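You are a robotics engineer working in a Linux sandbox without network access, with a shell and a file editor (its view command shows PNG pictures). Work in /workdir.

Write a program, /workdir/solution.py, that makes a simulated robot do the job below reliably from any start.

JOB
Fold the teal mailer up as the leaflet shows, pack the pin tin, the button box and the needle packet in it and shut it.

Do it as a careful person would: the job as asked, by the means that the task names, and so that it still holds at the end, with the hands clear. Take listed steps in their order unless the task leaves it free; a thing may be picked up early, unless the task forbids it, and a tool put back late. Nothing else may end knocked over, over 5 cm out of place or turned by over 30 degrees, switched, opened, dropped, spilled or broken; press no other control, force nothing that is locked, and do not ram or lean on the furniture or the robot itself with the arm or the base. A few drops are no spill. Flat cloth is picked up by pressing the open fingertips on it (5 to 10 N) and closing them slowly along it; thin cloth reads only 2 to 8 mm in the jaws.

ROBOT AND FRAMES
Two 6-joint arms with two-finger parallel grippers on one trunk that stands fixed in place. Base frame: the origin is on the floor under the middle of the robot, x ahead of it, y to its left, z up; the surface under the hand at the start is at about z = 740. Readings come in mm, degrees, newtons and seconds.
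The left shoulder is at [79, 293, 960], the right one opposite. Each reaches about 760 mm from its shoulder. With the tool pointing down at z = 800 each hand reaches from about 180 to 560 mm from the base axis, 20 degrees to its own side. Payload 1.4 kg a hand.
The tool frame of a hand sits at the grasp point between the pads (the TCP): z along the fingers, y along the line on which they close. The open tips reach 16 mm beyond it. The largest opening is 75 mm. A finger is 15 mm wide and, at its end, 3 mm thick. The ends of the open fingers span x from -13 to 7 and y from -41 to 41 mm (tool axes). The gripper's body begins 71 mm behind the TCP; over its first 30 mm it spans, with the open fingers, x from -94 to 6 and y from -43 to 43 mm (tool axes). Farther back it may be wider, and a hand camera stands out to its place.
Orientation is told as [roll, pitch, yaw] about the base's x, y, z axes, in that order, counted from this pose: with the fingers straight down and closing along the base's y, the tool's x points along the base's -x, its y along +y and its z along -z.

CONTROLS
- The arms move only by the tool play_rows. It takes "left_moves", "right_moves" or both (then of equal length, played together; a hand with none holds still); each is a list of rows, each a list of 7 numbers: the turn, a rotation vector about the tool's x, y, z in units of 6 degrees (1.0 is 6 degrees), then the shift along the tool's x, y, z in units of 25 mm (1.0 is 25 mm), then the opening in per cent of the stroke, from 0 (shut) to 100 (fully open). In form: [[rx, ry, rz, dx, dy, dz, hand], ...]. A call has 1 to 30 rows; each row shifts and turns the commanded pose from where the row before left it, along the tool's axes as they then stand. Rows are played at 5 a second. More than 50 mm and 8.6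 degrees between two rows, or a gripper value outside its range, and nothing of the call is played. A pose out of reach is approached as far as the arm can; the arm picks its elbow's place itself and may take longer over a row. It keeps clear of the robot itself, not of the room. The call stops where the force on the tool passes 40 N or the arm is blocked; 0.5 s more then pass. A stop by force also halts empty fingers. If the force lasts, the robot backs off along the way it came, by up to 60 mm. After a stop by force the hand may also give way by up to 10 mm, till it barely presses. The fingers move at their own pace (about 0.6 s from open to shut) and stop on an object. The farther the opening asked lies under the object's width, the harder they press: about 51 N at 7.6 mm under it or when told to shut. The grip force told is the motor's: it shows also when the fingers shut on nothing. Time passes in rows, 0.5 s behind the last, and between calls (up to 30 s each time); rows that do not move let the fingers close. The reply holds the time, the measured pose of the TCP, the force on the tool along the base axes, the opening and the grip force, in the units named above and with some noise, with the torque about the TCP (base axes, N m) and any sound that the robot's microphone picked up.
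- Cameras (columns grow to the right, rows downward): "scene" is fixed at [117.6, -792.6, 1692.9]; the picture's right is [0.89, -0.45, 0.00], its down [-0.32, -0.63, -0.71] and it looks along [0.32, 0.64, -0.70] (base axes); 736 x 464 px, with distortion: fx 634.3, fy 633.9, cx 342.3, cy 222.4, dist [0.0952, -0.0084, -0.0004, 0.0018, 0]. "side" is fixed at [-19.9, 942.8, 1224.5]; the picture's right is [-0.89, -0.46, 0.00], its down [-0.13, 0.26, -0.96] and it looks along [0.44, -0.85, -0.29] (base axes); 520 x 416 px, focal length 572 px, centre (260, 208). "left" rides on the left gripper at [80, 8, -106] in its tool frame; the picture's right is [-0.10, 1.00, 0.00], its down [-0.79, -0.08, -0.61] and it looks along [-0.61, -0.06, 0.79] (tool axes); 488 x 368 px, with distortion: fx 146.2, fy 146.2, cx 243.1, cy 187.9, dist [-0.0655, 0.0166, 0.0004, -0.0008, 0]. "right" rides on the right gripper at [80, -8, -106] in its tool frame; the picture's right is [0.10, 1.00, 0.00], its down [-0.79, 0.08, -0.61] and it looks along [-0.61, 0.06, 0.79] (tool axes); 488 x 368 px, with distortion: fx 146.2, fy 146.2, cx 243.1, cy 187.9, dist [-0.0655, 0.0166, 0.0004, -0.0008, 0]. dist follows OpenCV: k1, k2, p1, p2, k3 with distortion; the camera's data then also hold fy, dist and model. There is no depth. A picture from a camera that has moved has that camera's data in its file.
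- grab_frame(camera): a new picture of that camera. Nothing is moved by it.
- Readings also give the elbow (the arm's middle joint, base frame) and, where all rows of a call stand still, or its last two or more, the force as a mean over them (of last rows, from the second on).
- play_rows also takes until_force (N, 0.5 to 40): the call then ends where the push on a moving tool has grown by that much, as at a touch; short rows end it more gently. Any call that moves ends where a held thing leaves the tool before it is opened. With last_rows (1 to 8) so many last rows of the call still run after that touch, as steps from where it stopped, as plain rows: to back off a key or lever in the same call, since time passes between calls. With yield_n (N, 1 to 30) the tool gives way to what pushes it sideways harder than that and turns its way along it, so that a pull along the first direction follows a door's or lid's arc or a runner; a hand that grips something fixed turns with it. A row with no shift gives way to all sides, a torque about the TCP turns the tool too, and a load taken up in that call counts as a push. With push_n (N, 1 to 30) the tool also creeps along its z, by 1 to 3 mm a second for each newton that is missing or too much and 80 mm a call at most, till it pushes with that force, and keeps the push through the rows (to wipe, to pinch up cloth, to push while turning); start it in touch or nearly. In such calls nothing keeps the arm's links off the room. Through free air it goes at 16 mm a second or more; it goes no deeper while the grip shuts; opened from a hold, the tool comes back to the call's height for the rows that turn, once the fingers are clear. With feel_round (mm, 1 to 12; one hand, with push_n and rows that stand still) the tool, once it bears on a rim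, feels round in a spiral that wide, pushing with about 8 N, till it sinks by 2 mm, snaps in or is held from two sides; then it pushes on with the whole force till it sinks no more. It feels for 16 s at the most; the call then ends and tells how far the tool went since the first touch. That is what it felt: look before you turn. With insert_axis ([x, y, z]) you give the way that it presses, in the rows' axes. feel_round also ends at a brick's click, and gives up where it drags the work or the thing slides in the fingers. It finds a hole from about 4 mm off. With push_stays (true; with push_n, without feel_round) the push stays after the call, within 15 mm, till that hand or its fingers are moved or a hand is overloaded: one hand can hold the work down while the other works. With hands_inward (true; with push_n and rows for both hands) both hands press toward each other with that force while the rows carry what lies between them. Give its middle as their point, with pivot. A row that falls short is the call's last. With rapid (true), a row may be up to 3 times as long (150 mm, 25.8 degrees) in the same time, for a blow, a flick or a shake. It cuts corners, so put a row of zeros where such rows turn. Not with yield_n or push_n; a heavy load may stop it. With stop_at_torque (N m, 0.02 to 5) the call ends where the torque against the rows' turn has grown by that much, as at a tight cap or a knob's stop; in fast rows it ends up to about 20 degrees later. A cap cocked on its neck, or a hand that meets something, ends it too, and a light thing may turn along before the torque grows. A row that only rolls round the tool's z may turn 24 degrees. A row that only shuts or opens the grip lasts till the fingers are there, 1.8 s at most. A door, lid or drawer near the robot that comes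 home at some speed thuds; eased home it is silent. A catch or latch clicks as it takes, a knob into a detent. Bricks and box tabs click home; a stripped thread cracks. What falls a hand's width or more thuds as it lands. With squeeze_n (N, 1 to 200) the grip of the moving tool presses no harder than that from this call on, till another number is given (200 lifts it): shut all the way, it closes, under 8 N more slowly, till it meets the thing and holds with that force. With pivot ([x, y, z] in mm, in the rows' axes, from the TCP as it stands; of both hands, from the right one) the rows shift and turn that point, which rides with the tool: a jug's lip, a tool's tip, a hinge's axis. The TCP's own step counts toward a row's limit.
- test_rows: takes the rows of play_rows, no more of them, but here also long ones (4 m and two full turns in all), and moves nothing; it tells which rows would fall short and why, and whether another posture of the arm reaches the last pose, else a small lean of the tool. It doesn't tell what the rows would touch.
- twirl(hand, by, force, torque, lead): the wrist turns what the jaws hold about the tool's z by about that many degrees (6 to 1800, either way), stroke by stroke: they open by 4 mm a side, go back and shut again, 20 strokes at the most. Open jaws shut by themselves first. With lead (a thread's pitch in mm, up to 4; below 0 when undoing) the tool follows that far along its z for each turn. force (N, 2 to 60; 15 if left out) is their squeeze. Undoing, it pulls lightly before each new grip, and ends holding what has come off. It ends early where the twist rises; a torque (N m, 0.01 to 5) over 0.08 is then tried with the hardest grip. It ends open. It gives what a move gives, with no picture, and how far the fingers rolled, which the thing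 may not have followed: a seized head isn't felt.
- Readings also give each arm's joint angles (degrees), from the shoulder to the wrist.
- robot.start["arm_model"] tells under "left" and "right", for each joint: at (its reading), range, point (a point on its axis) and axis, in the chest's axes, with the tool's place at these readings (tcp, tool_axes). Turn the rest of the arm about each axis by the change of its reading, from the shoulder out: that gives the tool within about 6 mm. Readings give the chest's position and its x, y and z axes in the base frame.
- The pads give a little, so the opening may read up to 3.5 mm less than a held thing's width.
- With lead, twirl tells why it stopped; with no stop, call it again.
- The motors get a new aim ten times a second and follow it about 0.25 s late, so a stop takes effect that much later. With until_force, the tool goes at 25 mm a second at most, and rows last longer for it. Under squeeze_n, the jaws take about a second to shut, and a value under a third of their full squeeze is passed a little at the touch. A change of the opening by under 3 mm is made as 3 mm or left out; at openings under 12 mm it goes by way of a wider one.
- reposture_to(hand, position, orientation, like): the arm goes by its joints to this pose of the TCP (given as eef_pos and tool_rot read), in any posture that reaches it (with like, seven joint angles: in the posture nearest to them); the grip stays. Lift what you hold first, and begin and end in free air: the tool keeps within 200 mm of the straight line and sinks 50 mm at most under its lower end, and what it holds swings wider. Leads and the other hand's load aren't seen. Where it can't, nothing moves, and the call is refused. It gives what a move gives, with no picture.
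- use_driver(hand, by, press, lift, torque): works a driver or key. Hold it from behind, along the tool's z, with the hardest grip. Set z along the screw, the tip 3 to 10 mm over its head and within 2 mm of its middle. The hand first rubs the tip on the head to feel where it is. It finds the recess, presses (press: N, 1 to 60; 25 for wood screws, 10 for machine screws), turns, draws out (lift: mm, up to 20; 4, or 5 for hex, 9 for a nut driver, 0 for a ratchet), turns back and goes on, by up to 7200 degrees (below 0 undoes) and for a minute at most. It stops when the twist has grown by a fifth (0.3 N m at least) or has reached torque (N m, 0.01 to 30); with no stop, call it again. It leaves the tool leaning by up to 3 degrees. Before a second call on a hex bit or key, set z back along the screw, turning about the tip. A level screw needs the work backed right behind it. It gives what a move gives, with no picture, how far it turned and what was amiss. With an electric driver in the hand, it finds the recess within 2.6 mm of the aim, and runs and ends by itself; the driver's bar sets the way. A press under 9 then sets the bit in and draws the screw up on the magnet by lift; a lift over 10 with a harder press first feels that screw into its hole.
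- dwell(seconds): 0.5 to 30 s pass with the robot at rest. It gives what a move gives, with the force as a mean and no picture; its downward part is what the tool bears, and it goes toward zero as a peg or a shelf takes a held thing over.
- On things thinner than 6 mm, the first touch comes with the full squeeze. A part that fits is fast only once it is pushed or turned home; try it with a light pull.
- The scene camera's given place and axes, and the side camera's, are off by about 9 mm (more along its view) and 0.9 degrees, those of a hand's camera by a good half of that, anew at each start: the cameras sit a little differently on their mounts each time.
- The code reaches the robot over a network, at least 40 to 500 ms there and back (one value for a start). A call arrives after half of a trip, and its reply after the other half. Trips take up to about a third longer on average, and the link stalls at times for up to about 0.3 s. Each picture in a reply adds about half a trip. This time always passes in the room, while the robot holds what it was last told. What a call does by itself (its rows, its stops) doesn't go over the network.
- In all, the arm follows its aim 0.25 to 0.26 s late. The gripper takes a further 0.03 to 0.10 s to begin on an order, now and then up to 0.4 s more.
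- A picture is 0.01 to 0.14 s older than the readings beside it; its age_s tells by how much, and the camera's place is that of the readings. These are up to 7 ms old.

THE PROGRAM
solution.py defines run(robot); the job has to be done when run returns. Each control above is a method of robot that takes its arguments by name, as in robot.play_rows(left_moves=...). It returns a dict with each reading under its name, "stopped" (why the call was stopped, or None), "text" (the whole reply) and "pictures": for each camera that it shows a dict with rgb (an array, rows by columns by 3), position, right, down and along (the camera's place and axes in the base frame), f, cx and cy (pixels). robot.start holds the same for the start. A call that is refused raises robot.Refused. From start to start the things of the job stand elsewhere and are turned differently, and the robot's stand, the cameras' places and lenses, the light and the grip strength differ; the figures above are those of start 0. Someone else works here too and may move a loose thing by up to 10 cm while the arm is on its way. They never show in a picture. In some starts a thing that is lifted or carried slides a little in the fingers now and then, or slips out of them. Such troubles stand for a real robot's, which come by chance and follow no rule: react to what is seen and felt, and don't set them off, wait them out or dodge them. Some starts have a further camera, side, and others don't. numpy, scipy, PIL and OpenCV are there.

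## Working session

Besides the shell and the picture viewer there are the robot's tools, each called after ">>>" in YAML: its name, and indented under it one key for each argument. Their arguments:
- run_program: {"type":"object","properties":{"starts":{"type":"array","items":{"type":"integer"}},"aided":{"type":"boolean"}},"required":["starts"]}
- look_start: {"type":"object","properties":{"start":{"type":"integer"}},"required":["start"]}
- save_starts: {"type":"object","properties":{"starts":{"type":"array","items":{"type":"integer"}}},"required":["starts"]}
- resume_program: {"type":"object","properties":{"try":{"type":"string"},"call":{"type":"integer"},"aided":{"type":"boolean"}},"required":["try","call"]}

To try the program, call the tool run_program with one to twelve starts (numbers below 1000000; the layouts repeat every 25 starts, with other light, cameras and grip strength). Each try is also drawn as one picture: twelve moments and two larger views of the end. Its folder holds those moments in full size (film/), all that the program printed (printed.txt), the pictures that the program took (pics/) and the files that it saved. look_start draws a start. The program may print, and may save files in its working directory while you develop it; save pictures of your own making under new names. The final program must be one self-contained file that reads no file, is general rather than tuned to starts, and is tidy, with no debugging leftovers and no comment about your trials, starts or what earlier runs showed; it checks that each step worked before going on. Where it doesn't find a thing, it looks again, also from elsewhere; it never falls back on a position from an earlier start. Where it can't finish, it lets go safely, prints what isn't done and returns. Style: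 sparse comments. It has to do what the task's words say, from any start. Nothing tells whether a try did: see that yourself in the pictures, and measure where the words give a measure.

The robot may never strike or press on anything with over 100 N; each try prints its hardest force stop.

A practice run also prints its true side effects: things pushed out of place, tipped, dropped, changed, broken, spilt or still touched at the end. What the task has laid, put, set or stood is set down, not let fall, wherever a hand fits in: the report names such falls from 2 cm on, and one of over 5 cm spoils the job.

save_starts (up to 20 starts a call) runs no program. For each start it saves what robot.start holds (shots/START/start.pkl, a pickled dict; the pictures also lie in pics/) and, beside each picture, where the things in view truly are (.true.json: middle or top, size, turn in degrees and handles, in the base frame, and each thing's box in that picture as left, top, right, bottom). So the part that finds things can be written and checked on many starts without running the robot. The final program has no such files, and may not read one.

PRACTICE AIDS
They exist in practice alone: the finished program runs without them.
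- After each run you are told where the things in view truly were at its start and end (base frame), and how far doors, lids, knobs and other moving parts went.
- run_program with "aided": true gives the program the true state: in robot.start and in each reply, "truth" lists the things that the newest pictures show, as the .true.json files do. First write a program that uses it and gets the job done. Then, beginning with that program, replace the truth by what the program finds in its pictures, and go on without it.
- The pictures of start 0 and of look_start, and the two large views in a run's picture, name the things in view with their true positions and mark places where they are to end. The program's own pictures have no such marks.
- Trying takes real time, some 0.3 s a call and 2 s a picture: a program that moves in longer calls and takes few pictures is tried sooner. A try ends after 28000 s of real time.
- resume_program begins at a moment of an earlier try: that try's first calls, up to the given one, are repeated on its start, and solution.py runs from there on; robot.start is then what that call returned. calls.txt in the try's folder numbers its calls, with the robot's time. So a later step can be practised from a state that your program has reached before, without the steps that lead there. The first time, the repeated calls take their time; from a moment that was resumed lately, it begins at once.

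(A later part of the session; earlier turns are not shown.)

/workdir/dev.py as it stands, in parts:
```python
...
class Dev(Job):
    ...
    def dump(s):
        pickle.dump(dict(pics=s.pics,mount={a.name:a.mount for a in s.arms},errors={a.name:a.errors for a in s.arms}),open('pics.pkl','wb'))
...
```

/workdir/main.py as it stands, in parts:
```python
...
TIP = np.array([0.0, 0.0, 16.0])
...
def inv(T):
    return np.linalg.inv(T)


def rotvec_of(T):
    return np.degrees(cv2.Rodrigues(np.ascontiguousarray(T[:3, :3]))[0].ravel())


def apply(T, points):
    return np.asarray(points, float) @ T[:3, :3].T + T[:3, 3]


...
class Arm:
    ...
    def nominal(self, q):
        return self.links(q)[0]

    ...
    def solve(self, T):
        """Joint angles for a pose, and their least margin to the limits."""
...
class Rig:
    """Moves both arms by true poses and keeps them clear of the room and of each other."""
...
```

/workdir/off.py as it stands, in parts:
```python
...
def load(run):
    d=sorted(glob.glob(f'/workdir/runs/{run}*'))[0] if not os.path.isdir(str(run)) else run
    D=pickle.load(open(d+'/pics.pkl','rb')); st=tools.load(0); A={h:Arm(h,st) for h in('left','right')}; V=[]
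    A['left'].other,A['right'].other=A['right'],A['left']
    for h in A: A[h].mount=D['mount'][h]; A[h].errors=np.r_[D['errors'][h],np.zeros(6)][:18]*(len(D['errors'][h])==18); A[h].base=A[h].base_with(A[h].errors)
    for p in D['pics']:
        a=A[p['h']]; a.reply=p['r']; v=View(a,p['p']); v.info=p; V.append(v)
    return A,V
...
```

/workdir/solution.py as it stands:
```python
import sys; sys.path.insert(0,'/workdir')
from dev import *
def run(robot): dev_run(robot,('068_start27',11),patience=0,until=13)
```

```bash
cd /workdir; cat src/h_job.py
```

```text
# ---------------------------------------------------------------- the job

PIN_FOR_BACK = tool([0, -25, CARD / 2], lean(0, -28), X)
PIN_FOR_FRONT = tool([25, 13, CARD / 2], lean(0, 7), X)
PACKING_GRIPS = [item_grip(yaw, 22) for yaw in (0, 180)]
SETTING_TIME = 8  # a crease that is held so long keeps about 0.6 of its fold


class Job(Bench):
    def over(self, T):
        """A pose over a grip from which the camera looks down on it."""
        return raised(T, max(55, TABLE + 145 - (T @ self.left.mount)[2, 3]))

    def grip_room(self, item, T, grip, things):
        return self.clearance(self.left, [T @ grip, self.over(T @ grip)], self.span(item, grip) + 12, things)

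    def span(self, item, grip):
        return item.width if abs(grip[1, 1]) > 0.5 else item.length

    def holds(self, item, grip):
        return self.left.width > self.span(item, grip) - 4.2 and self.left.reply["left_finger_force"] > 4

    def locate(self, item):
        arm = self.left
        places = [] if item.state is None else [item.state[:3]]
        for place in places + [[self.near + 170, self.left_end - y, TABLE] for y in (130, 380)]:
            for view in self.glances(arm, around(place, 60), 270, arm.aim, 2):
                state = find_item(item, [view], self.free_top())
                if state is not None:
                    item.state = state
                    return
        raise Setback(f"the {item.name} is not to be seen")

    def pick(self, item, grip):
        arm, span = self.left, self.span(item, grip)
        for _ in range(3):
            self.travel(arm, self.over(placement(item.state) @ grip), min(75, span + 18))
            state = find_item(item, [self.picture(arm)], self.free_top())
            if state is None:
                self.locate(item)
                raise Setback(f"the {item.name} has gone")
            state[3] = item.state[3] + wrap(state[3] - item.state[3], 180)
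            moved, item.state = np.linalg.norm((state - item.state)[:4]), state
            if moved < 12:
                break
            if self.grip_room(item, placement(state), grip, self.things(item)) < 2:
                raise Setback(f"the {item.name} has been moved")
        T = placement(item.state) @ grip
        self.move(arm, raised(T, 22), step=12)
        arm.true_up()
        self.move(arm, T, step=10)
        self.jaws(arm, span - 5, rest=4)
        if not self.holds(item, grip):
            raise Setback(f"the fingers missed the {item.name}")

    def put(self, item, grip, T, height, inward=np.zeros(3)):
        """Takes the item to a pose, at this height on the way; it comes down a little inward of it."""
        arm, goal, item.state = self.left, T @ grip, None
        self.move(arm, raised(arm.aim, height), step=15, rest=0)
        if self.holds(item, grip):
            self.travel(arm, pose(inward) @ raised(goal, height))
        if self.holds(item, grip):
            self.move(arm, pose(inward) @ raised(goal, 26), step=12)
            arm.true_up()
        if not self.holds(item, grip):
            raise Setback(f"the {item.name} slipped")
        self.move(arm, [raised(goal, 20), raised(goal, 0.5)], step=7)
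        self.jaws(arm, self.span(item, grip) + 5)
        self.move(arm, [raised(goal, 18), pose(inward) @ raised(goal, height)], step=15)
        item.state = state_of(T) * [1, 1, 1, 1, 0, 0]

    def is_handy(self, item):
        things = self.things(item)
        return max(self.grip_room(item, placement(item.state), grip, things) for grip in PACKING_GRIPS) > 6

    def park(self, item):
        """Lays an item along the table's left end, unless it is out of the way and easy to take."""
        if item.state is None:
            self.locate(item)
        if item.points(item.state)[:, 1].min() > self.left_end - 95 and self.is_handy(item):
            return
        things, start, options = self.things(item), placement(item.state), []
        grips = [(min(12, self.grip_room(item, start, item_grip(yaw, leaning), things)) - leaning / 15 - yaw % 180 / 30,
                  item_grip(yaw, leaning)) for yaw in (0, 90, 180, 270) for leaning in (10, 22, 35, 47)]
        slots = [np.array([x, self.left_end - y, TABLE + item.HEIGHT / 2, yaw, 0, 0]) for y in (42, 90)
                 for x in np.arange(max(self.near + 45, 270), 610, 15) for yaw in (0, 90, 180, 270)]
        slots = [(state[1] / 5 - state[3] % 180 / 30 - np.linalg.norm((state - item.state)[:2]) / 40, placement(state))
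                 for state in slots if things.query(item.points(state))[0].min() > 14
                 and self.table_margins(item.points(state))[0].min() > 15]
        for _, grip in sorted(grips, key=lambda option: -option[0])[:6]:
            for _, slot in sorted(slots, key=lambda option: -option[0]):
                if (self.grip_room(item, slot, grip, things) > 8
                        and max(self.grip_room(item, slot, other, things) for other in PACKING_GRIPS) > 10):
                    self.pick(item, grip)
                    return self.put(item, grip, slot, 40)
        raise Setback(f"no place for the {item.name}")

    def lay_out(self):
        """Slides the blank till its lid points to the right and both hands have room."""
        left, right = self.arms
        plans = [(right, tuck_lift_path(8)[1::3] + [behind(225, 75, 55), behind(250, 69, 63), lid_grip(5, 27),
                                                    lid_grip(152, 75)], 20, PIN_FOR_BACK),
                 (left, [PIN_FOR_BACK, before(100, 44, 62), front_grip(30), front_grip(90)], 30, lid_grip(88, 50)),
                 (left, [before(75, 50, 52), front_push(150)[0]], 0, PIN_FOR_FRONT),
                 (right, [PIN_FOR_FRONT, raised(PIN_FOR_FRONT, 110)], 0, front_push(90)[0]),
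                 (left, [wall_grip(1, 10)], 30, None)]
        self.find_blank_again(left)
        for strokes in range(10):
            place, gain = self.best_place(plans, 180)
            if gain < 0.7 + 0.02 * strokes**2:
                self.laid_at = self.box[:2]
                return
            self.slide_blank(place)
            self.find_blank_again(right)
        raise Setback("the blank does not slide")

    def take_lid(self):
        arm, back = self.right, self.angle("back")
        slope = back + self.angle("lid")
        T = behind(*chain_end([WALL, LID_REACH], [back, slope - back])[0], 90 - max(slope, 27))
        self.travel(arm, self.frame @ backed(T, 95), 50)
        self.work(arm, [backed(T, 25), T], [50, 32], step=12)
        self.grip_card(arm)

    def fold_back_wall(self):
        left, right = self.arms
        self.go_home(right)
        self.look(left, PIN_FOR_BACK)
        if self.angle("back") > 75:
            return
        if np.linalg.norm(self.box[:2] - self.laid_at) > 25 and max(self.box[6:]) < 20:
            self.lay_out()
            self.go_home(right)
        self.pin_floor(left, PIN_FOR_BACK, 14)
        for overlap in (10, 12, 9, 11, 14, None):
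            self.look(right, behind(200, 60, 20))
            if np.linalg.norm((left.hold - PIN_FOR_BACK)[:2, 3]) > 18:
                raise Setback("the blank has been moved")
            if chain_end([WALL, LID, TUCK], [self.angle(name) for name in ("back", "lid", "tuck")])[0][1] > 32:
                break
            if overlap is None:
                raise Setback("the tuck does not come off the table")
            self.travel(right, self.frame @ behind(203, 50, 0), 0)
            self.approach(right, behind(203, 8, 0), 20)
            self.work(right, behind(203, -4.5, 0), step=4)
            path = tuck_lift_path(overlap)
            self.work(right, path[:2], step=3, rest=0)
            self.work(right, path[2:], step=12, rest=0)
            self.work(right, [behind(150, 125, 48), behind(195, 85, 52), behind(225, 75, 55)], step=14)
            self.expect({"back": 6, "lid": 11})
        self.work(left, [left.hold, raised(left.hold, 10)], step=6)
        self.take_lid()
        self.press_floor(left, 14)
        self.expect({"back": 88, "lid": -40})
        self.box = creased(self.box, {("back ear", side): -28 for side in (1, -1)})
        legs = [leg for leg in ((15, 25), (32, 40), (50, 60), (72, 85), (100, 115), (128, 140), (152,))
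                if leg[-1] > self.angle("back")]
        crease = apply(inv(lid_grip(0, 0)), (46.5 + WALL) * Y)
        self.push(right, [[lid_push(angle) for angle in leg] for leg in legs], 1.5, crease)
        self.wait(SETTING_TIME)
        self.work(right, [lid_grip(130, 70), lid_grip(110, 60), lid_grip(88, 50)], step=10)
        self.check_grip(right)
        self.unpin(left)
        self.look(left, before(100, 90, 62))
        if self.angle("back") < 70:
            raise Setback("the back wall does not stand")

    def start_front_wall(self):
        """With the mailer tipped up by its lid, the front wall can be gripped and rolled up."""
        left, right = self.arms
        if right.opening > 0:
            self.look(right)
            self.take_lid()
        self.look(left, before(100, 90, 62))
        down = right.aim
        self.travel(left, self.frame @ before(100, 90, 62), 60)
        self.expect({"front": 50})
        self.move(right, self.frame @ raised(turn(-14 * X, 46.5 * Y), 36) @ inv(self.frame) @ down, step=8)
        self.work(left, [before(90, 44, 62), before(28, 44, 62)], step=12)
        self.jaws(left, 0, rest=4)
        self.move_both([{right: down, left: self.frame @ front_grip(30)}], step=8)
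        self.check_grip(left)
        self.jaws(right, 50)
        self.move(right, backed(down, 90))
        self.work(left, [front_grip(angle) for angle in range(40, 91, 10)], step=12, rest=10)
        self.work(left, [front_grip(70), front_grip(52)], step=12)
        self.jaws(left, 26)
        self.work(left, front_grip(52, 85))

    def fold_front_wall(self):
        left, right = self.arms
        self.look(left)
        if self.angle("front") < 25:
            self.start_front_wall()
        self.go_home(right)
        self.look(left, before(75, 50, 52))
        if self.angle("front") < 25:
            raise Setback("the front wall lies flat")
        if self.angle("front") < 78:
            self.travel(left, self.frame @ before(85, 50, 52), 0)
            self.pin_floor(right, PIN_FOR_FRONT, 20)
            self.expect({"front": 88})
            self.box = creased(self.box, {("front ear", side): -12 for side in (1, -1)})
            legs = (min(30, self.angle("front") - 12), 50, 70), (85, 100), (115, 130), (140, 150)
            self.push(left, [[front_push(angle) for angle in leg] for leg in legs], 2)
            self.wait(SETTING_TIME)
            self.work(left, [front_push(angle)[0] for angle in (130, 105, 80)] + [before(50, 90, 45)], step=12)
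            self.unpin(right)
            self.go_home(right)
            self.look(left, wall_grip(1))
        if self.angle("front") < 74:
            raise Setback("the front wall does not stand")

    def fold_ear(self, arm, wall):
        side, name = arm.side, (wall + " ear", arm.side)
        outward = pose(30 * side * X)
        self.prepare(arm, [raised(outward @ ear_push(wall, side, -24)[0], 110)]
                     + [outward @ ear_push(wall, side, -24)[0]] + [ear_push(wall, side, a)[0] for a in (0, 90, 155)], 0)
        if self.angle(name) > 80:
            return
        start = min(self.angle(name), -20) - 6
        T, way = ear_push(wall, side, start)
        T = pose(-7 * way) @ T
        self.travel(arm, self.frame @ raised(outward @ T, 110), 0)
        self.approach(arm, [outward @ T, T], 20)
        self.expect({name: 90, wall: self.angle(wall) - 4})
        legs = np.linspace(start, 40, 4), (55, 70), (90, 110), (125, 140), (155,)
        lag = self.push(arm, [[ear_push(wall, side, angle) for angle in leg] for leg in legs], 1.5)
        self.expect({name: 0.6 * (155 - np.degrees(max(0, lag) / 30))})
        self.wait(SETTING_TIME)
        off = ear_push(wall, side, 60)[0]
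        self.work(arm, [raised(ear_push(wall, side, angle)[0], 2) for angle in (130, 100, 75)]
                  + [pose([25 * side, 0, 15]) @ off, pose([45 * side, 0, 110]) @ off], step=12)
        self.look(arm)
        if self.angle(name) < 76:
            raise Setback(f"the {wall} ear does not stay in")

    def square_back_wall(self, arm):
        """Pulls the back wall upright by its ear, which would otherwise stand in the side wall's way."""
        back = self.angle("back")
        self.travel(arm, self.frame @ raised(back_ear_grip(arm.side, back), 80), 26)
        self.expect({"back": 86})
        for start, end in ((back, 84), (84, 94))[int(back > 82):]:
            grip = back_ear_grip(arm.side, start)
            self.approach(arm, grip)
            self.grip_card(arm)
            self.work(arm, turn(X * (end - start), 46.5 * Y) @ grip, step=5, rest=8)
            self.jaws(arm, 22)
        self.work(arm, raised(grip, 80))
        self.look(arm)

    def fold_side(self, arm):
        side, holder, path = arm.side, arm.other, side_path(arm.side)
        under = [beside(side, 210, -15, 6, 45), beside(side, 176, -15, 6, 48)]
        folded = {("outer wall", side): 90, ("wall top", side): 87, ("inner wall", side): 92}
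        clicks = self.clicks_before.setdefault(side, self.clicks)
        self.prepare(arm, [raised(under[0], 60), under[0], astride(side, 80)] + [T for T, _ in path[1::2]], 25)
        if self.angle(("outer wall", side)) < 75:
            flat = self.angle(("outer wall", side)) < 20
            if flat and self.angle("back") < 85:
                self.square_back_wall(arm)
            self.travel(arm, self.frame @ raised(under[0], 60), 0)
            self.expect(folded)
            self.work(holder, raised(turn(-6.5 * flat * side * Y, -78 * side * X) @ holder.hold, 1), step=5)
            self.work(arm, under, step=12)
            self.move_both([{holder: self.frame @ holder.hold, arm: self.frame @ path[0][0]}], step=8)
            self.check_grip(holder)
            self.bear_down(holder)
            self.work(arm, *zip(*path[1:6]), step=10)
            self.work(arm, *zip(*path[6:]), step=8)
            self.pinch_side(arm)
            if self.angle(("outer wall", side)) < 75:
                self.clicks_before[side] = self.clicks
                raise Setback("the side wall springs open")
        self.press_side(arm, clicks)
        self.locked |= folded | {("front ear", side): 90, ("back ear", side): 90, "front": 89, "back": 89}
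        self.box = creased(self.box, self.locked)

    def pinch_side(self, arm):
        """Closes the double wall with a light pinch and strokes the inner wall down, so its tab finds the slot."""
        side = arm.side
        self.work(arm, astride(side, 14), step=4, rest=0)
        self.work(arm, [astride(side, 17), astride(side, 20)], [22, 16], step=4)
        self.jaws(arm, 10, rest=7)
        self.move(arm, arm.loaded(self.frame @ astride(side, 8), -6 * Z), step=3)
        self.work(arm, astride(side, 10), 25, rest=3)
        self.work(arm, astride(side, 80))
        self.look(arm)

    def press_side(self, arm, clicks):
        """Presses on the wall's top till the tab has clicked home."""
        for count, out in enumerate((71.5, 69, 74, 66.5)):
            top = astride(arm.side, 57, out)
            self.travel(arm, self.frame @ raised(top, 25), 0)
            self.approach(arm, raised(top, 9))
            self.move(arm, arm.loaded(self.frame @ top, -14 * Z), step=4, rest=3)
            self.work(arm, [top, raised(top, 25)], step=10, rest=0)
            self.seen_by = None
            if count and self.clicks > clicks:
                return
        raise Setback("the side wall does not lock")

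    def make_room_to_pack(self):
        left = self.left
        if left.hold is None:
            self.take_wall(left)
        hands = [packed_pose(item, height) @ PACKING_GRIPS[0] for item in self.items for height in (0, 80)]
        self.arrange(left, [(left, hands, 40, None)], 90)
        self.let_go(left)

    def is_inside(self, item):
        """Looks into the mailer for the item's colour."""
        def steep(eye):
            return 2 * unit(eye - self.box[:3] + self.frame[:3, 1] * 50)[2]

        rim = apply(self.frame, [[66 * x, 42 * y, WALL] for x, y in ((1, 1), (-1, 1), (-1, -1), (1, -1))])
        for view in self.glances(self.left, rim, 190, self.left.aim, 2, steep):
            mask = cv2.fillPoly(np.zeros(view.rgb.shape[:2], np.uint8), [view.project(rim).astype(np.int32)], 1)
            if (view.evidence[item.colour][mask > 0] > 0).sum() > 80:
                return True
        return False

    def pack(self, item):
        self.go_home(self.right)
        self.look(self.left)
        if item.state is not None or not self.is_inside(item):
            if item.state is None or not self.is_handy(item):
                self.park(item)
            things = self.things(item)
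            grip = max(PACKING_GRIPS, key=lambda grip: self.grip_room(item, placement(item.state), grip, things))
            self.pick(item, grip)
            self.put(item, grip, self.frame @ packed_pose(item) @ PACKING_GRIPS[0] @ inv(grip), 80,
                     -8 * np.sign(item.place[1]) * self.frame[:3, 1])
            item.state = self.seen_by = None
            if not self.is_inside(item):
                raise Setback(f"the {item.name} is not in the mailer")

    def fold_wing(self, arm):
        side, name = arm.side, ("wing", arm.side)
        start = backed(wing_grip(side, 90, -39, 0), 50)
        self.prepare(arm, [raised(start, 50), start] + [wing_grip(side, 90, -39, a) for a in (0, 55, 110, 160)], 25,
                     90 - 30 * side)
        back, lid, angle = self.angle("back"), self.angle("lid"), self.angle(name)
        T = wing_grip(side, back, lid, angle)
        self.travel(arm, self.frame @ raised(backed(T, 50), 50), 41)
        self.approach(arm, backed(T, 50))
        self.work(arm, T, step=14)
        self.grip_card(arm)
        self.expect({name: 95, "lid": -39})
        self.work(arm, [wing_grip(side, back, lid + t * (-39 - lid), angle + t * (160 - angle))
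                        for t in np.linspace(0.125, 1, 8)], step=11)
        self.wait(SETTING_TIME)
        self.work(arm, [wing_grip(side, back, -39, a) for a in (140, 120, 100)], step=12)
        self.check_grip(arm)
        self.jaws(arm, 22)
        T = wing_grip(side, back, -39, 100)
        self.work(arm, [backed(T, 45), raised(backed(T, 60), 50)])
        self.look(arm)
        if self.angle(name) < 84:
            raise Setback("the wing does not stay in")

    def closing_poses(self, side):
        start = backed(tuck_grip(side, 90, -39, 0), 45)
        return ([raised(start, 30), start] + [tuck_grip(side, 90, -39 - 56 * t, 145 * t) for t in (0, 0.5, 1)]
                + [backed(tuck_grip(side, 90, -40, 88), 45), backed(wedge(side, 136, -7, 72), 45),
                   wedge(side, 92, 40, 72), wedge(side, 92, 15, 20), wedge(side, 21, 32, 30), wedge(side, 0, 88, 55)])

    def fold_tuck(self, arm):
        """Folds the tuck to a little under a right angle: then it presses on the front wall and holds the lid."""
        side = arm.side
        self.prepare(arm, self.closing_poses(side), 40, 90 + 15 * side)
        back, lid, angle = self.angle("back"), self.angle("lid"), self.angle("tuck")
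        T = tuck_grip(side, back, lid, angle)
        self.travel(arm, self.frame @ raised(backed(T, 45), 30), 38)
        self.approach(arm, backed(T, 45))
        self.work(arm, T, step=14)
        self.grip_card(arm)
        self.expect({"tuck": 85, "lid": -44})
        self.work(arm, [tuck_grip(side, back, lid + t * (-95 - lid), angle + t * (145 - angle))
                        for t in np.linspace(0.1, 1, 10)], step=12)
        self.wait(SETTING_TIME)
        self.work(arm, [tuck_grip(side, back, *angles) for angles in ((-75, 115), (-55, 95), (-40, 88))], step=12)
        self.check_grip(arm)
        self.jaws(arm, 22)
        self.work(arm, backed(tuck_grip(side, back, -40, 88), 45))
        self.look(arm)
        if self.angle("tuck") < 70:
            raise Setback("the tuck does not stay in")

    def shut(self, arm):
        """Carries the lid down in a pinch that keeps the tuck bent till it is behind the front wall."""
        def pinched(*stages):
            return zip(*[(wedge(side, lift, tilt, wedge_opening(tilt, tuck)), wedge_opening(tilt, tuck))
                         for lift, tilt, tuck in stages])

        side = arm.side
        self.prepare(arm, self.closing_poses(side), 40, 90 + 15 * side)
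        lift = 180 - self.angle("back") - self.angle("lid")
        T = wedge(side, lift + 7, -7, 72)
        self.travel(arm, self.frame @ raised(backed(T, 45), 30), 72)
        self.approach(arm, backed(T, 45))
        self.work(arm, T, step=14)
        self.expect({"lid": 88, "tuck": 88})
        self.work(arm, [wedge(side, now, lift - now, 72) for now in np.linspace(lift, 92, 4)], step=12)
        self.work(arm, *pinched((92, 42, 95), (92, 30, 110), (92, 15, 122)), step=8, rest=2)
        self.let_go(arm.other)
        self.work(arm, *pinched((80, 17, 122), (65, 20, 122), (50, 24, 122), (35, 28, 122), (28, 30, 122), (21, 32, 122)),
                  step=8)
        self.work(arm, [wedge(side, 21, 45, 42), wedge(side, 21, 58, 55)], [42, 55], step=8)
        self.work(arm, [wedge(side, 14, 70, 55), wedge(side, 7, 82, 55), wedge(side, 0, 88, 55)], step=6)
        T = arm.aim
        self.move(arm, arm.loaded(T, -10 * Z), step=4, rest=3)
        self.move(arm, [T, raised(T, 70)], step=10)
        self.wait(3)
        self.look(arm)
        if self.angle("lid") < 70:
            raise Setback("the lid does not stay shut")

    def withdraw(self):
        """Frees both hands, whatever they were doing."""
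        self.seen_by = None
        for arm in sorted(self.arms, key=lambda arm: arm.hold is not None):
            arm.hold = None
            try:
                self.move(arm, arm.pose, arm.opening if arm.width < 1 else min(75, arm.width + 14), step=6, rest=3)
                if self.things().query(arm.spheres(arm.aim, arm.opening)[:, :3])[0].min() < 20:
                    self.move(arm, [backed(arm.aim, 40), raised(backed(arm.aim, 50), 50)], step=12)
                self.go_home(arm)
            except Setback:
                pass

    def steps(self):
        left, right = self.arms
        return [("find the mailer", self.survey),
                *[(f"put the {item.name} aside", self.park, item) for item in self.items],
                ("lay the blank out", self.lay_out),
                ("fold the back wall", self.fold_back_wall),
                ("fold the front wall", self.fold_front_wall),
                *[(f"fold the {arm.name} {wall} ear", self.fold_ear, arm, wall)
                  for arm, wall in ((right, "front"), (right, "back"), (left, "back"), (left, "front"))],
                *[(f"roll and lock the {arm.name} side wall", self.fold_side, arm) for arm in (left, right)],
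                ("place the mailer for packing", self.make_room_to_pack),
                *[(f"pack the {item.name}", self.pack, item) for item in self.items],
                *[(f"fold the {arm.name} wing", self.fold_wing, arm) for arm in (right, left)],
                ("fold the tuck", self.fold_tuck, left),
                ("shut the lid", self.shut, left)]

    def attempt(self, name, step, *arguments):
        for _ in range(4):
            try:
                step(*arguments)
                return True
            except (Setback, self.robot.Refused) as setback:
                print(f"Could not {name}: {setback}.")
                self.withdraw()
        return False

    def carry_out(self):
        steps = self.steps()
        while steps and self.attempt(*steps[0]):
            steps.pop(0)
        self.withdraw()
        print("Not done: " + "; ".join(name for name, *_ in steps) if steps else "The mailer is folded, packed and shut.")


def run(robot):
    Job(robot).carry_out()
```

```bash
cd /workdir; cat dev.py sol dr lg trc build.sh dryrun.py fake.py ed.py exp.py; ls runs | tail -30; nproc
```

```text
import sys,pickle,time,copy,traceback,glob,os; sys.path.insert(0,'/workdir')
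import main
from main import *
np.set_printoptions(precision=1,suppress=True,linewidth=220)
LOG=open('log.txt','w'); TRACE=open('trace.txt','w'); MOVES=[]
def log(*a,**k): print(*a,file=LOG,flush=True,**k)
main.print=lambda *a:log('!!',*a)
def f0(v): return ','.join(f'{x:.0f}' for x in v)
TNAME={'front wall':'front','back wall':'back','lid':'lid','tuck flap':'tuck'}
for n,s in(('left',-1),('right',1)):
    for a,b in(('front ear','front ear'),('back ear','back ear'),('outer wall','outer wall'),('wall top','wall top'),('inner wall','inner wall'),('lid wing','wing')): TNAME[f'{n} {a}']=(b,s)
def short(k): return k if isinstance(k,str) else k[0][0]+k[0].split()[-1][:3]+'-+'[k[1]>0]
class Spy:
    def __init__(s,robot,g): s.robot=robot; s.g=g
    def __getattr__(s,k):
        f=getattr(s.robot,k)
        if k in('play_rows','dwell'): s.g.calls+=1
        return f
    def grab_frame(s,**k):
        s.g.calls+=1; r=s.robot.grab_frame(**k); s.g.spy({'t':s.g.t,**r}); return r
class Dev(Job):
    def __init__(s,robot):
        s.calls=0; s.truth=flat_state(0,0,0); s.titems={}; s.pics=[]; s.tilt=0; s.age=np.zeros(22); s.aided='truth' in robot.start; s.fmax=0
        super().__init__(Spy(robot,s)); s.note(robot.start)
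    def note(s,r):
        s.spy(r)
        if 'left the tool' in (r.get('stopped') or ''): log('  left',s.calls)
        elif r.get('stopped') or 'out of reach' in r['text']: log('   STOP',s.calls,[l[:260] for l in r['text'].split('\n') if 'reach' in l or 'stop' in l or 'short' in l],'qL',f0(np.delete(r['left_joint angles'],2)),'qR',f0(np.delete(r['right_joint angles'],2)))
        for l in r['text'].split('\n'):
            if 'heard' in l: log('   ',s.calls,l[:80])
        s.fmax=max(s.fmax,*[np.linalg.norm(r[h+'_contact_force']) for h in('left','right')])
        super().note(r)
        if s.box is not None: s.trace()
        return r
    def trace(s):
        fr=[f.name+':'+str(f.lineno) for f in traceback.extract_stack() if f.filename.endswith('main.py') and f.name not in('play','move','work','note','jaws','move_both','wait','approach')][-1]
        out=f'{s.calls} {fr}'; B=inv(s.frame); last=s.__dict__.setdefault('last',{})
        for a in s.arms:
            p=apply(B@a.pose,TIP); k=last.get(a.name)
            if k is None or np.linalg.norm(k[:3]-p)>1 or abs(k[3]-a.width)>.6 or (s.__dict__.get('verbose') is a):
                out+=f" {a.name[0]} {f0(p)} d{f0(p-apply(B@a.aim,TIP))} F{f0(B[:3,:3]@a.reply[a.name+'_contact_force'])} w{a.width:.1f}"+(f" g{a.reply[a.name+'_finger_force']:.0f}" if 5<a.width<22 else ''); last[a.name]=np.r_[p,a.width]
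        if s.aided:
            old=last.setdefault('truth',s.truth.copy())
            for k,i in SLOT.items():
                if abs(s.truth[i]-old[i])>(.9 if k[0]=='wall top' else 2): out+=f' {short(k)}={s.truth[i]:.0f}'; old[i]=s.truth[i]
            if np.abs(s.truth-old)[:4].max()>1 or abs(s.tilt-last.get('tilt',0))>1: old[:4]=s.truth[:4]; last['tilt']=s.tilt; out+=' box'+f0([*apply(B,s.truth[:3])[:2],wrap(s.truth[3]-s.box[3]),s.tilt])
        print(out,file=TRACE,flush=True)
    def spy(s,r):
        for t in r.get('truth',[]):
            if t['name']=='teal mailer': s.truth[[0,1,3]]=*t['centre'][:2],t['yaw']; s.tilt=t['tilt']; s.age[0]=r['t']
            elif t['name'][12:] in TNAME: k=SLOT[TNAME[t['name'][12:]]]; s.truth[k]=t['now']; s.age[k]=r['t']
            elif 'teal' not in t['name']: s.titems[t['name']]=(*t['centre'],t.get('yaw'),t.get('tilt'))
    @property
    def t(s): return s.left.reply['t']
    def picture(s,arm):
        v=super().picture(arm); r={k:x for k,x in arm.reply.items() if k not in('truth','text','pictures')}
        s.pics.append(dict(h=arm.name,r=r,p=v.lens,errors=arm.errors.copy(),truth=s.truth.copy(),age=s.t-s.age,items=dict(s.titems),box=None if s.box is None else s.box.copy(),expected=dict(s.expected),locked=dict(s.locked),call=s.calls)); return v
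    def place(s):
        e=wrap(s.box-s.truth)[[0,1,3]]
        return f0(s.box[[0,1,3]])+(' err %.1f,%.1f,%.1f'%tuple(e) if s.aided else '')
    def look(s,arm,like=None):
        if s.seen_by is arm: return
        n=len(s.pics); old=s.box.copy(); exp=dict(s.expected)
        try: super().look(arm,like)
        finally:
            out=[]
            for k,i in SLOT.items():
                fresh=s.aided and s.t-s.age[i]<1
                if k in exp or abs(s.box[i]-old[i])>5 or (fresh and abs(s.box[i]-s.truth[i])>6): out.append(f'{short(k)} {s.box[i]:.0f}'+(f'/{s.truth[i]:.0f}' if fresh else ''))
            log(f'  look {arm.name[0]} #{n}'+'+'*(len(s.pics)-n-1),s.place(),f'mv {np.hypot(*(s.box-old)[:2]):.0f}',*out)
    def find_blank_again(s,arm): super().find_blank_again(arm); log('  blank',s.place())
    def carry(s,arm,place): log('  carry',arm.name[0],f0(place)); super().carry(arm,place)
    def push(s,*a): lag=super().push(*a); log(f'  push lag {lag:.1f}'); return lag
    def check_grip(s,arm):
        if not 1<arm.width<4.5: log('  width',arm.width)
        super().check_grip(arm)
    def titem(s,item):
        t=[v for k,v in s.titems.items() if item.name in k]
        return t[0] if t else None
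    def ierr(s,item):
        t=s.titem(item)
        if item.state is None: return 'none'
        return f0(item.state[[0,1,3]])+(' err %.1f,%.1f,%.0f z%.0f tilt%.0f'%(item.state[0]-t[0],item.state[1]-t[1],wrap(item.state[3]-t[3],180),t[2],t[4] or 0) if t else '')
    def pick(s,item,grip):
        try: super().pick(item,grip)
        finally: log('  pick',item.name[:3],s.ierr(item),'w',s.left.width)
    def locate(s,item):
        try: super().locate(item)
        finally: log('  locate',item.name[:3],s.ierr(item),'in box',f0(apply(inv(s.frame),item.state[:3])) if item.state is not None else '')
    def is_inside(s,item):
        r=super().is_inside(item); t=s.titem(item)
        log('  inside',item.name[:3],r,f0(apply(inv(placement(s.truth)),t[:3]))+' yaw%.0f tilt%.0f'%(wrap(t[3]-s.truth[3],180),t[4] or 0) if t else ''); return r
    def survey(s):
        super().survey(); log('  survey',s.place(),'table',f0([s.near,np.median(s.far),s.left_end,s.right_end]),*[s.ierr(i) for i in s.items],sep=' | ')
    def dump(s):
        pickle.dump(dict(pics=s.pics,mount={a.name:a.mount for a in s.arms},errors={a.name:a.errors for a in s.arms}),open('pics.pkl','wb'))
    def attempt(s,name,step,*args):
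        s.save(); log(f'[{s.index}] {name} t={s.t:.0f} call={s.calls} F{s.fmax:.0f}'); s.fmax=0; s.index+=1
        if s.index>s.until: raise KeyboardInterrupt
        return super().attempt(name,step,*args)
    def withdraw(s):
        s.fails+=1
        if s.fails>s.patience: raise KeyboardInterrupt
        super().withdraw()
    def save(s):
        d={k:v for k,v in s.__dict__.items() if k not in('robot','pics','until','patience','fails')}
        if s.index>5: d['sightings']=[]
        if s.index>0:
            keep=[a.reply for a in s.arms]
            for a in s.arms: a.reply={k:x for k,x in a.reply.items() if k!='pictures'}
            ev=[(v,v.evidence,v.rgb,v.yellowness) for v,*_ in s.sightings]
            for v,*_ in ev: v.evidence=v.rgb=v.yellowness=None
            pickle.dump(d,open(f'state{s.index:02d}.pkl','wb'))
            for v,a,b,c in ev: v.evidence,v.rgb,v.yellowness=a,b,c
            for a,r in zip(s.arms,keep): a.reply=r
    def steps(s): return super().steps()[s.index:]
def dev_run(robot,resume=None,until=99,patience=99,cls=None):
    cls=cls or Dev
    if resume:
        g=cls.__new__(cls); d=glob.glob(f'/workdir/runs/{resume[0]}*')[0]
        g.__dict__.update(pickle.load(open(f'{d}/state{resume[1]:02d}.pkl','rb'))); g.robot=Spy(robot,g); g.pics=[]; g.__dict__.setdefault('clicks_before',{})
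    else: g=cls(robot); g.index=0
    g.until,g.patience,g.fails=until,patience,0
    try: g.carry_out()
    except KeyboardInterrupt: log('cut at',g.t,g.calls)
    except Exception: log(traceback.format_exc())
    g.dump()
#!/bin/bash
printf "import sys; sys.path.insert(0,'/workdir')\nfrom dev import *\ndef run(robot): dev_run(robot,$1)\n" > /workdir/solution.py; /workdir/build.sh
#!/bin/bash
cd /workdir; ./build.sh; python3 dryrun.py "$@" 2>&1 | grep -E "==|(far|reel|plat|hous|other|joint|~things)=-|Error|Trace|File|total|Setback" | cut -c1-260 | sed 's/  */ /g'
#!/usr/bin/env python3
# lg pattern [from] [to] : only steps with something notable, unless a range is given
import sys,glob,re
rng=[int(a) for a in sys.argv[2:]]
for d in sorted(glob.glob('/workdir/runs/'+sys.argv[1]+'*')):
    print('==',d.split('/')[-1]); steps=re.split(r'\n(?=\[\d+\])',open(d+'/log.txt').read()); brief=[]
    for s in steps:
        n=int(re.match(r'\[(\d+)',s)[1]); t=re.sub(' +',' ',s).replace('; the commanded pose is now the measured one','').replace('stopped in ','').replace(' (the readings are from after the stop)','')
        odd=re.search(r'Could not|STOP|Traceback|\+\+|Not done|width',s)
        for m in re.finditer(r'err (-?[\d.]+),(-?[\d.]+)',s): odd=odd or max(abs(float(m[1])),abs(float(m[2])))>6
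        for m in re.finditer(r'mv (\d+)',s): odd=odd or int(m[1])>14
        if (rng and rng[0]<=n<=rng[-1]) or (not rng and odd): print('|'.join(l[:230] for l in t.split('\n')).replace('|!!','\n!!'))
    L=open(d+'/log.txt').read()
    if not rng: print('  tuck tries',len(re.findall('look r',steps[5]))-1 if len(steps)>5 else '','| strokes',L.count('  blank')-1,'|',*re.findall(r'tuck (?:7|8|9)\d\S*',L)[:1],*re.findall(r'lid (?:5|6|7|8|9)\d\S*',L),'|',*re.findall(r'inside \w+ (.*)',L),'|',L.strip().split('\n')[-1][:60])
#!/bin/bash
# tr run from to
awk -v a=${2:-0} -v b=${3:-9999} '$1>=a && $1<=b' /workdir/runs/$1*/trace.txt | cut -c1-200
#!/bin/bash
cat /workdir/src/[a-z]_*.py > /workdir/main.py
import sys,os,time,traceback; sys.path.insert(0,'/workdir'); os.chdir('/workdir/tmp')
from fake import *
from dev import *
import main
LAY={0:(300,230),1:(200,230),3:(350,180),5:(200,180),8:(350,330),14:(300,280),19:(250,180),21:(150,230)}
NAMES='far reel plat hous table other things joint'.split()
class Dry(Dev):
    def survey(s):
        for a in s.arms: s.travel(a,s.home_pose(a),75)
        s.box=s.truth.copy(); s.box[6:]=0; s.near,s.left_end=LAY[s.n]; s.far=np.full(GRID.shape[1],s.near+(330. if s.n==8 else 400.)); s.right_end=s.left_end-690+24
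        if s.n==8: s.far[GRID[0,:,1]>200]=760
        s.middle=min(s.left_end-300,0)
        for it in s.items:
            t=[v for k,v in s.titems.items() if it.name in k][0]; it.state=np.array([t[0],t[1],748,t[3],0,0.]); it.true=it.state.copy()
    def look(s,arm,like=None):
        if s.seen_by is arm: return
        h=[a.hold for a in s.arms]; Job.look(s,arm,like); s.looks+=1; s.left.hold,s.right.hold=h
    def measure(s,views): return creased(s.box,s.expected|({'back':74} if any(k[0]=='back ear' and v>60 for k,v in s.expected.items()) else {}))
    def picture(s,arm): return None
    def sight_blank(s,v): return True
    def find_blank_again(s,arm):
        Job.find_blank_again(s,arm); print('    blank at',f0(s.box[[0,1,3]]))
    def check_grip(s,arm): pass
    def holds(s,*a): return True
    def press_side(s,arm,c): s.clicks+=1; super().press_side(arm,c)
    def locate(s,item): Job.locate(s,item)
    def carry(s,arm,place): print('    carry',arm.name,f0(s.box[[0,1,3]]),'->',f0(place)); super().carry(arm,place)
    def travel(s,arm,goal,opening=None):
        s.free=True; super().travel(arm,goal,opening); s.free=False
    def is_inside(s,item): Job.is_inside(s,item) if 0 else 0; return item is s.__dict__.get('cur') and len(s.locked)>0 and item.state is None
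    def put(s,item,grip,T,h,*a): print('    put',item.name,f0(item.state[[0,1,3]]),'->',f0(state_of(T)[[0,1,3]])); s.cur=item; super().put(item,grip,T,h,*a)
main.find_item=lambda item,views,t:item.state.copy()
def go(n):
    R=Fake(n); g=Dry(R); g.n=n; g.index=0; g.looks=0; g.free=False; low={}; cache={}; where={}
    def watch(hs):
        for h in hs:
            a=g.arms[h=='right']; o=a.other
            key=(None if g.box is None else g.box.tobytes(),str(g.expected),str([i.state for i in g.items]))
            if cache.get('k')!=key: cache.update(k=key,t=g.things(),l=cKDTree(g.loose_points()))
            m=g.margins(a,R.T[h],R.w[h],o.spheres(R.T[o.name],R.w[o.name]),cache['t'] if g.free else cache['l'])
            for k,v in zip(NAMES,m):
                k=h[0]+('~' if g.free else ':')+k
                if v<low.get(k,99):
                    low[k]=v
                    if v<0: where[k]=[f.name+str(f.lineno) for f in traceback.extract_stack() if f.filename.endswith('main.py') and f.name not in('play','move','work','jaws','move_both','approach')][-2:]+[f0(a.solve(R.T[h])[0])]
    R.watch=watch; print('== start',n)
    for name,step,*args in g.steps():
        low.clear(); t0=R.t; c0=time.time(); l0=g.looks
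        try: step(*args)
        except Exception: print(name,traceback.format_exc()); return
        print(f'{name[:28]:28s} {R.t-t0:4.0f}s cpu{time.time()-c0:3.0f} looks{g.looks-l0}',' '.join(f'{k}={v:.0f}'+(str(where[k]).replace("'",'') if v<0 and k[2:]!='table' else '') for k,v in low.items() if v<10))
    print('total',R.t)
for n in map(int,sys.argv[1:]): go(n)
import sys,os; sys.path.insert(0,'/workdir')
from main import *
import tools
from scipy.spatial.transform import Rotation as Rot
class Fake:
    class Refused(Exception): pass
    def __init__(s,n):
        s.start=tools.load(n); s.start['truth']=list(tools.truth(n).values()); s.A={h:Arm(h,s.start) for h in('left','right')}
        s.T={h:a.reading for h,a in s.A.items()}; s.w={h:75 for h in s.A}; s.t=0; s.watch=None
    def reply(s):
        r={'stopped':None,'text':'','truth':[],'pictures':s.start['pictures'],'t':s.t}
        for h,T in s.T.items():
            r.update({h+'_eef_pos':T[:3,3],h+'_tool_rot':Rot.from_matrix(T[:3,:3]@np.diag([-1,1,-1])).as_euler('xyz',degrees=True),h+'_joint angles':np.insert(s.A[h].solve(T)[0],2,0),h+'_gripper_width':s.w[h],h+'_finger_force':0,h+'_contact_force':np.zeros(3)})
        return r
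    def play_rows(s,left_moves=None,right_moves=None,**kw):
        M={h:m for h,m in(('left',left_moves),('right',right_moves)) if m}; s.t+=.8
        for i in range(len(next(iter(M.values())))):
            s.t+=.2
            for h,m in M.items():
                r=np.array(m[i]); assert np.linalg.norm(r[:3])*6<8.6 and np.linalg.norm(r[3:6])<2 and 0<=r[6]<=100
                s.T[h]=s.T[h]@pose(r[3:6]*25,r[:3]*6); s.w[h]=r[6]*.75
            if s.watch: s.watch([h for h,m in M.items() if np.abs(m[i][:6]).max()>1e-4])
        return s.reply()
    def dwell(s,seconds): s.t+=seconds; return s.reply()
    def grab_frame(s,camera): return s.reply()
import glob
def rep(a,b,n=1):
    hits=[(p,open(p).read()) for p in sorted(glob.glob('/workdir/src/*.py'))]
    c=sum(s.count(a) for p,s in hits)
    assert c==n or (n==0 and c>0),(c,a)
    for p,s in hits:
        if a in s: open(p,'w').write(s.replace(a,b))
def func(name,new,cls_indent='    '):
    import re
    pat=re.compile(r'^'+cls_indent+r'def '+name+r'\(.*?(?=\n\n+'+r'(?:'+cls_indent+r'(?:def |@)|\S)|\n*\Z)',re.S|re.M)
    hits=[(p,open(p).read()) for p in sorted(glob.glob('/workdir/src/*.py'))]
    hits=[(p,s) for p,s in hits if pat.search(s)]
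    assert len(hits)==1 and len(pat.findall(hits[0][1]))==1,(name,len(hits))
    p,s=hits[0]; open(p,'w').write(pat.sub(lambda m:new.strip('\n'),s))
from dev import *
class E1(Dev):
    def lock_side(s,arm,clicks):
        side=arm.side; s.verbose=arm
        s.work(arm,astride(side,14),step=4,rest=0)
        s.work(arm,[astride(side,17),astride(side,20)],[22,16],step=4)
        for w in (11.5,10.8,10.0,9.3):
            s.jaws(arm,w,rest=7)
            s.work(arm,astride(side,5),step=3)
            s.jaws(arm,17,rest=3)
            s.work(arm,astride(side,20),step=4)
            log('w',w,s.calls)
        s.work(arm,astride(side,10),25,rest=3)
        s.work(arm,astride(side,80))
        s.look(arm)
        raise KeyboardInterrupt
057_start21
057_start9
058_start21
058_start9
059_start0
060_start0
061_start0
062_start1
062_start21
062_start8
062_start9
063_start0
064_start0
065_start0
066_start1
066_start21
066_start8
066_start9
067_start14
067_start3
067_start46
067_start5
068_start27
068_start29
068_start31
068_start32
069_start27
070_start27
071_start27
072_start27
2
```

```bash
cd /workdir; grep -l test_rows *.py tmp/*.py runs/*/solution.py 2>/dev/null | head; ./lg 068_start31 | cut -c1-700; ls runs/ | head -30; python3 -c "
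import pickle;d=pickle.load(open('shots/0/start.pkl','rb'));print(d.keys());print(d['arm_model']['left'])"
```

```text
runs/003_start4/solution.py
runs/018_start16/solution.py
== 068_start31
[1] put the pin tin aside t=84 call=32 F5| pick pin 262,146,45 err -3.3,-1.3,-1 z748 tilt0 w 33.1| STOP 42 ["left hand out of reach, approached as far as the arm can: row 1 (row 1: the arm would meet the robot's body; short by 3.0 mm and 0.0 degrees)"] qL 26,9,146,3,99,27 qR -12,19,96,74,81,-39
!! Could not put the pin tin aside: out of reach.| locate pin 309,191,3 err -1.1,-1.3,1 z748 tilt0 in box -235,-83,6| pick pin 311,191,2 err 1.0,-1.1,-0 z748 tilt0 w 33.1
[7] fold the right front ear t=480 call=198 F30| STOP 200 ["left hand out of reach, approached as far as the arm can: row 3 (row 3: the arm would meet the robot's body; short by 11.0 mm and 0.0 degrees)"] qL 56,5,140,-5,125,43 qR -13,22,94,77,83,-43
!! Could not fold the right front ear: out of reach.| look l #29 358,4,175 err -2.2,-1.4,0.3 mv 2| STOP 210 ["left hand out of reach, approached as far as the arm can: row 3 (row 3: the arm would meet the robot's body; short by 12.0 mm and 0.0 degrees)"] qL 56,4,140,-6,124,42 qR -13,21,94,76,83,-43
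!! Could not fold the right front ear: out of reach.| look l #30 358,3,175 err -1.7,-2.4,-0.0 mv 1| STOP 220 ["left hand out of reach, approached as far as the arm can: row 3 (row 3: the arm would meet the robot's body; short by 12.0 mm and 0.0 degrees)"] qL 56,5,140,-5,124,41 qR -13,21,95,76,83,-43
!! Could not fold the right front ear: out of reach.|cut at 525.3 220|
  tuck tries 2 | strokes 2 | | | cut at 525.3 220
003_start4
004_start4
005_start16
005_start4
005_start7
006_start16
007_start16
008_start16
009_start16
010_start16
011_start16
012_start16
012_start4
012_start7
013_start16
014_start16
015_start16
016_start16
017_start16
018_start16
019_start16
020_start16
021_start16
022_start16
023_start16
024_start16
024_start4
024_start7
025_start16
025_start7
dict_keys(['stopped', 'text', 't', 'left_eef_pos', 'left_tool_rot', 'left_contact_force', 'left_wrist_torque', 'left_gripper_width', 'left_finger_force', 'left_joint angles', 'left_elbow', 'right_eef_pos', 'right_tool_rot', 'right_contact_force', 'right_wrist_torque', 'right_gripper_width', 'right_finger_force', 'right_joint angles', 'right_elbow', 'chest position', 'chest axes', 'pictures', 'arm_model'])
{'at': [21.73, 21.75, 0.0, 84.7, 73.31, 90.29, 21.48], 'range': [[-148.0, 173.0], [-88.0, 118.0], [0.0, 0.0], [2.0, 175.0], [-88.0, 88.0], [2.0, 178.0], [-118.0, 118.0]], 'point': [[60.0, 300.0, -40.9], [78.6, 292.6, 0.0], [78.6, 292.6, 0.0], [169.4, 256.3, 245.2], [403.5, 163.0, 233.4], [440.5, 148.3, 159.5], [404.0, 163.1, 124.1]], 'axis': [[0.0, 0.0, -1.0], [0.3703, 0.9289, 0.0], [0.0, 0.0, 0.0], [0.3703, 0.9289, 0.0], [0.3703, 0.9289, 0.0], [0.9289, -0.3703, 0.0042], [-0.0058, -0.0032, 1.0]], 'slides': [False, False, False, False, False, False, False], 'tcp': [360.8, 163.7, -7.2], 'tool_axes': [[-1.0, 0.0044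, -0.0057], [0.0044, 1.0, 0.0032], [0.0058, 0.0032, -1.0]]}
```

View /workdir/start0/pics/000_scene.png

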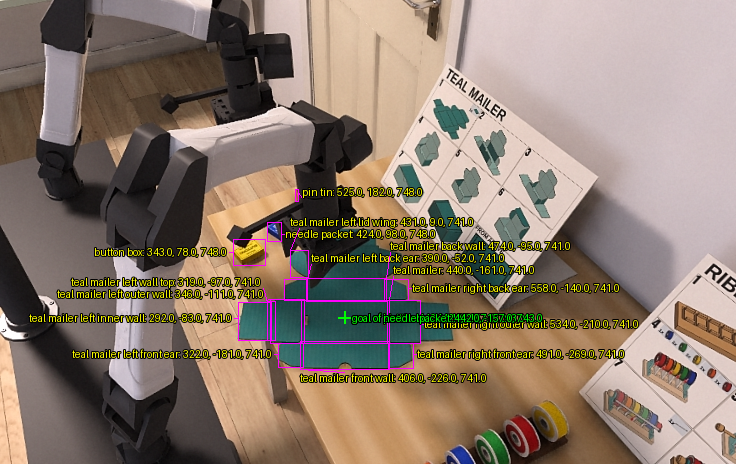

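```bash
cd /workdir; cat > probe.py <<'E'
import sys,pickle; sys.path.insert(0,'/workdir')
from main import *
def run(robot):
    g=Rig(robot); a=g.left; rng=np.random.default_rng(0); out=[]
    q0=a.solve(a.reading)[0]
    for n in range(700):
        while True:
            q=rng.uniform([-10,-25,118,-80,35,-110],[85,40,168,80,145,110])
            T=a.nominal(q); z=T[:3,2]
            if z[2]<-0.35 and 745<apply(T,TIP)[2]<900 and T[0,3]>170: break
        P=[a.reading]+[a.nominal(v) for v in np.linspace(q0,q,25)[1:]]
        rows=[np.r_[rotvec_of(inv(A)@B)/6,(inv(A)@B)[:3,3]/25,50].tolist() for A,B in zip(P,P[1:])]
        try: r=robot.test_rows(left_moves=rows)
        except robot.Refused as e: r={'text':'REF '+str(e)}
        out.append((q0,q,r['text']))
    pickle.dump(out,open('probe.pkl','wb'))
E
cp probe.py solution.py; python3 -c "import solution"
```

```text
(no output)
```

>>> run_program:
  starts: [0]
  aided: true

```text
start 0: the program ran to its end; ended at 41 s after 700 calls; force stops 0; side effects: none; picture: runs/073_start0/film.png
truly, at the start (base frame, mm): teal mailer middle [440.0, -161.0, 741.0], turned -28.0 degrees; pin tin middle [525.0, 182.0, 748.0], turned -11.0 degrees; teal mailer inside top [442.0, -157.0, 743.0], turned -28.0 degrees; button box middle [343.0, 78.0, 748.0], turned -169.0 degrees; needle packet middle [424.0, 98.0, 748.0], turned 112.0 degrees; teal mailer left front ear middle [322.0, -181.0, 741.0], turned to -0.0 degrees (shut 90.0, open 0.0); teal mailer left outer wall middle [346.0, -111.0, 741.0], turned to -0.0 degrees (shut 90.0, open 0.0); teal mailer front wall middle [406.0, -226.0, 741.0], turned to 0.0 degrees (shut 90.0, open 0.0); teal mailer left wall top middle [319.0,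 -97.0, 741.0], turned to -0.0 degrees (shut 90.0, open 0.0); teal mailer left inner wall middle [292.0, -83.0, 741.0], turned to -0.0 degrees (shut 90.0, open 0.0); teal mailer left back ear middle [390.0, -52.0, 741.0], turned to 0.0 degrees (shut 90.0, open 0.0); teal mailer back wall middle [474.0, -95.0, 741.0], turned to -0.0 degrees (shut 90.0, open 0.0); teal mailer right front ear middle [491.0, -269.0, 741.0], turned to -0.0 degrees (shut 90.0, open 0.0); teal mailer left lid wing middle [431.0, 9.0, 741.0], turned to 0.0 degrees (shut 90.0, open 0.0); teal mailer right outer wall middle [534.0, -210.0, 741.0], turned to -0.0 degrees (shut 90.0, open 0.0); teal mailer right back ear middle [558.0, -140.0, 741.0], turned to 0.0 degrees (shut 90.0, open 0.0)
truly, at the end (base frame, mm): teal mailer middle [440.0, -161.0, 741.0], turned -28.0 degrees; pin tin middle [525.0, 182.0, 748.0], turned -11.0 degrees; teal mailer inside top [442.0, -157.0, 743.0], turned -28.0 degrees; button box middle [343.0, 78.0, 748.0], turned -169.0 degrees; needle packet middle [424.0, 98.0, 748.0], turned 112.0 degrees; teal mailer left front ear middle [322.0, -181.0, 741.0], turned to -0.0 degrees (shut 90.0, open 0.0); teal mailer left outer wall middle [346.0, -111.0, 741.0], turned to -0.0 degrees (shut 90.0, open 0.0); teal mailer front wall middle [406.0, -226.0, 741.0], turned to 0.0 degrees (shut 90.0, open 0.0); teal mailer left wall top middle [319.0, -97.0, 741.0], turned to -0.0 degrees (shut 90.0, open 0.0); teal mailer left inner wall middle [292.0, -83.0, 741.0], turned to -0.0 degrees (shut 90.0, open 0.0); teal mailer left back ear middle [390.0, -52.0, 741.0], turned to 0.0 degrees (shut 90.0, open 0.0); teal mailer back wall middle [474.0, -95.0, 741.0],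 turned to -0.0 degrees (shut 90.0, open 0.0); teal mailer right front ear middle [491.0, -269.0, 741.0], turned to -0.0 degrees (shut 90.0, open 0.0); teal mailer left lid wing middle [431.0, 9.0, 741.0], turned to 0.0 degrees (shut 90.0, open 0.0); teal mailer right outer wall middle [534.0, -210.0, 741.0], turned to -0.0 degrees (shut 90.0, open 0.0); teal mailer right back ear middle [558.0, -140.0, 741.0], turned to 0.0 degrees (shut 90.0, open 0.0)
truly, parts that move: teal mailer left front ear turns from 90 (shut) to 0 (open) degrees: -0 at the start, -0 to -0 on the way, -0 at the end; teal mailer left outer wall turns from 90 (shut) to 0 (open) degrees: -0 at the start, -0 to -0 on the way, -0 at the end; teal mailer front wall turns from 90 (shut) to 0 (open) degrees: 0 at the start, 0 to 0 on the way, 0 at the end; teal mailer left wall top turns from 90 (shut) to 0 (open) degrees: -0 at the start, -0 to -0 on the way, -0 at the end; teal mailer left inner wall turns from 90 (shut) to 0 (open) degrees: -0 at the start, -0 to -0 on the way, -0 at the end; teal mailer left back ear turns from 90 (shut) to 0 (open) degrees: 0 at the start, 0 to 0 on the way, 0 at the end; teal mailer back wall turns from 90 (shut) to 0 (open) degrees: -0 at the start, -0 to -0 on the way, -0 at the end; teal mailer right front ear turns from 90 (shut) to 0 (open) degrees: -0 at the start, -0 to -0 on the way, -0 at the end
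```

```bash
cd /workdir; cat > tmp/p1.py <<'E'
import pickle,re,collections
o=pickle.load(open('/workdir/runs/073_start0/probe.pkl','rb'))
c=collections.Counter(re.sub(r'-?[\d.]+','N',t)[:110] for *_,t in o)
for k,v in c.most_common(12): print(v,repr(k))
for *_,t in o:
    if 'body' in t: print(t[:900]); break
E
python3 tmp/p1.py
```

```text
531 'every row is in reach'
37 "left hand would fall short: row N, N (row N: the arm would meet the robot's body; short by N mm and N degrees;"
30 "left hand would fall short: row N, N, N (row N: the arm would meet the robot's body; short by N mm and N degre"
30 "left hand would fall short: row N (row N: the arm would meet the robot's body; short by N mm and N degrees; no"
16 "left hand would fall short: row N, N, N, N (row N: the arm would meet the robot's body; short by N mm and N de"
15 "left hand would fall short: row N, N, N, N, N (row N: the arm would meet the robot's body; short by N mm and N"
9 "left hand would fall short: row N, N, N, N, N, N (row N: the arm would meet the robot's body; short by N mm an"
9 "left hand would fall short: row N, N, N, N, N, N, N (row N: the arm would meet the robot's body; short by N mm"
8 "left hand would fall short: row N, N, N, N, N, N, N, N, N (row N: the arm would meet the robot's body; short b"
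7 "left hand would fall short: row N, N, N, N, N, N, N, N (row N: the arm would meet the robot's body; short by N"
4 "left hand would fall short: row N, N, N, N, N, N, N, N, N, N (row N: the arm would meet the robot's body; shor"
2 "left hand would fall short: row N, N, N, N, N, N, N, N, N, N, N (row N: the arm would meet the robot's body; s"
left hand would fall short: row 22, 23, 24 (row 22: the arm would meet the robot's body; short by 7.0 mm and 7.0 degrees; no clear posture reaches the last pose from here)
```

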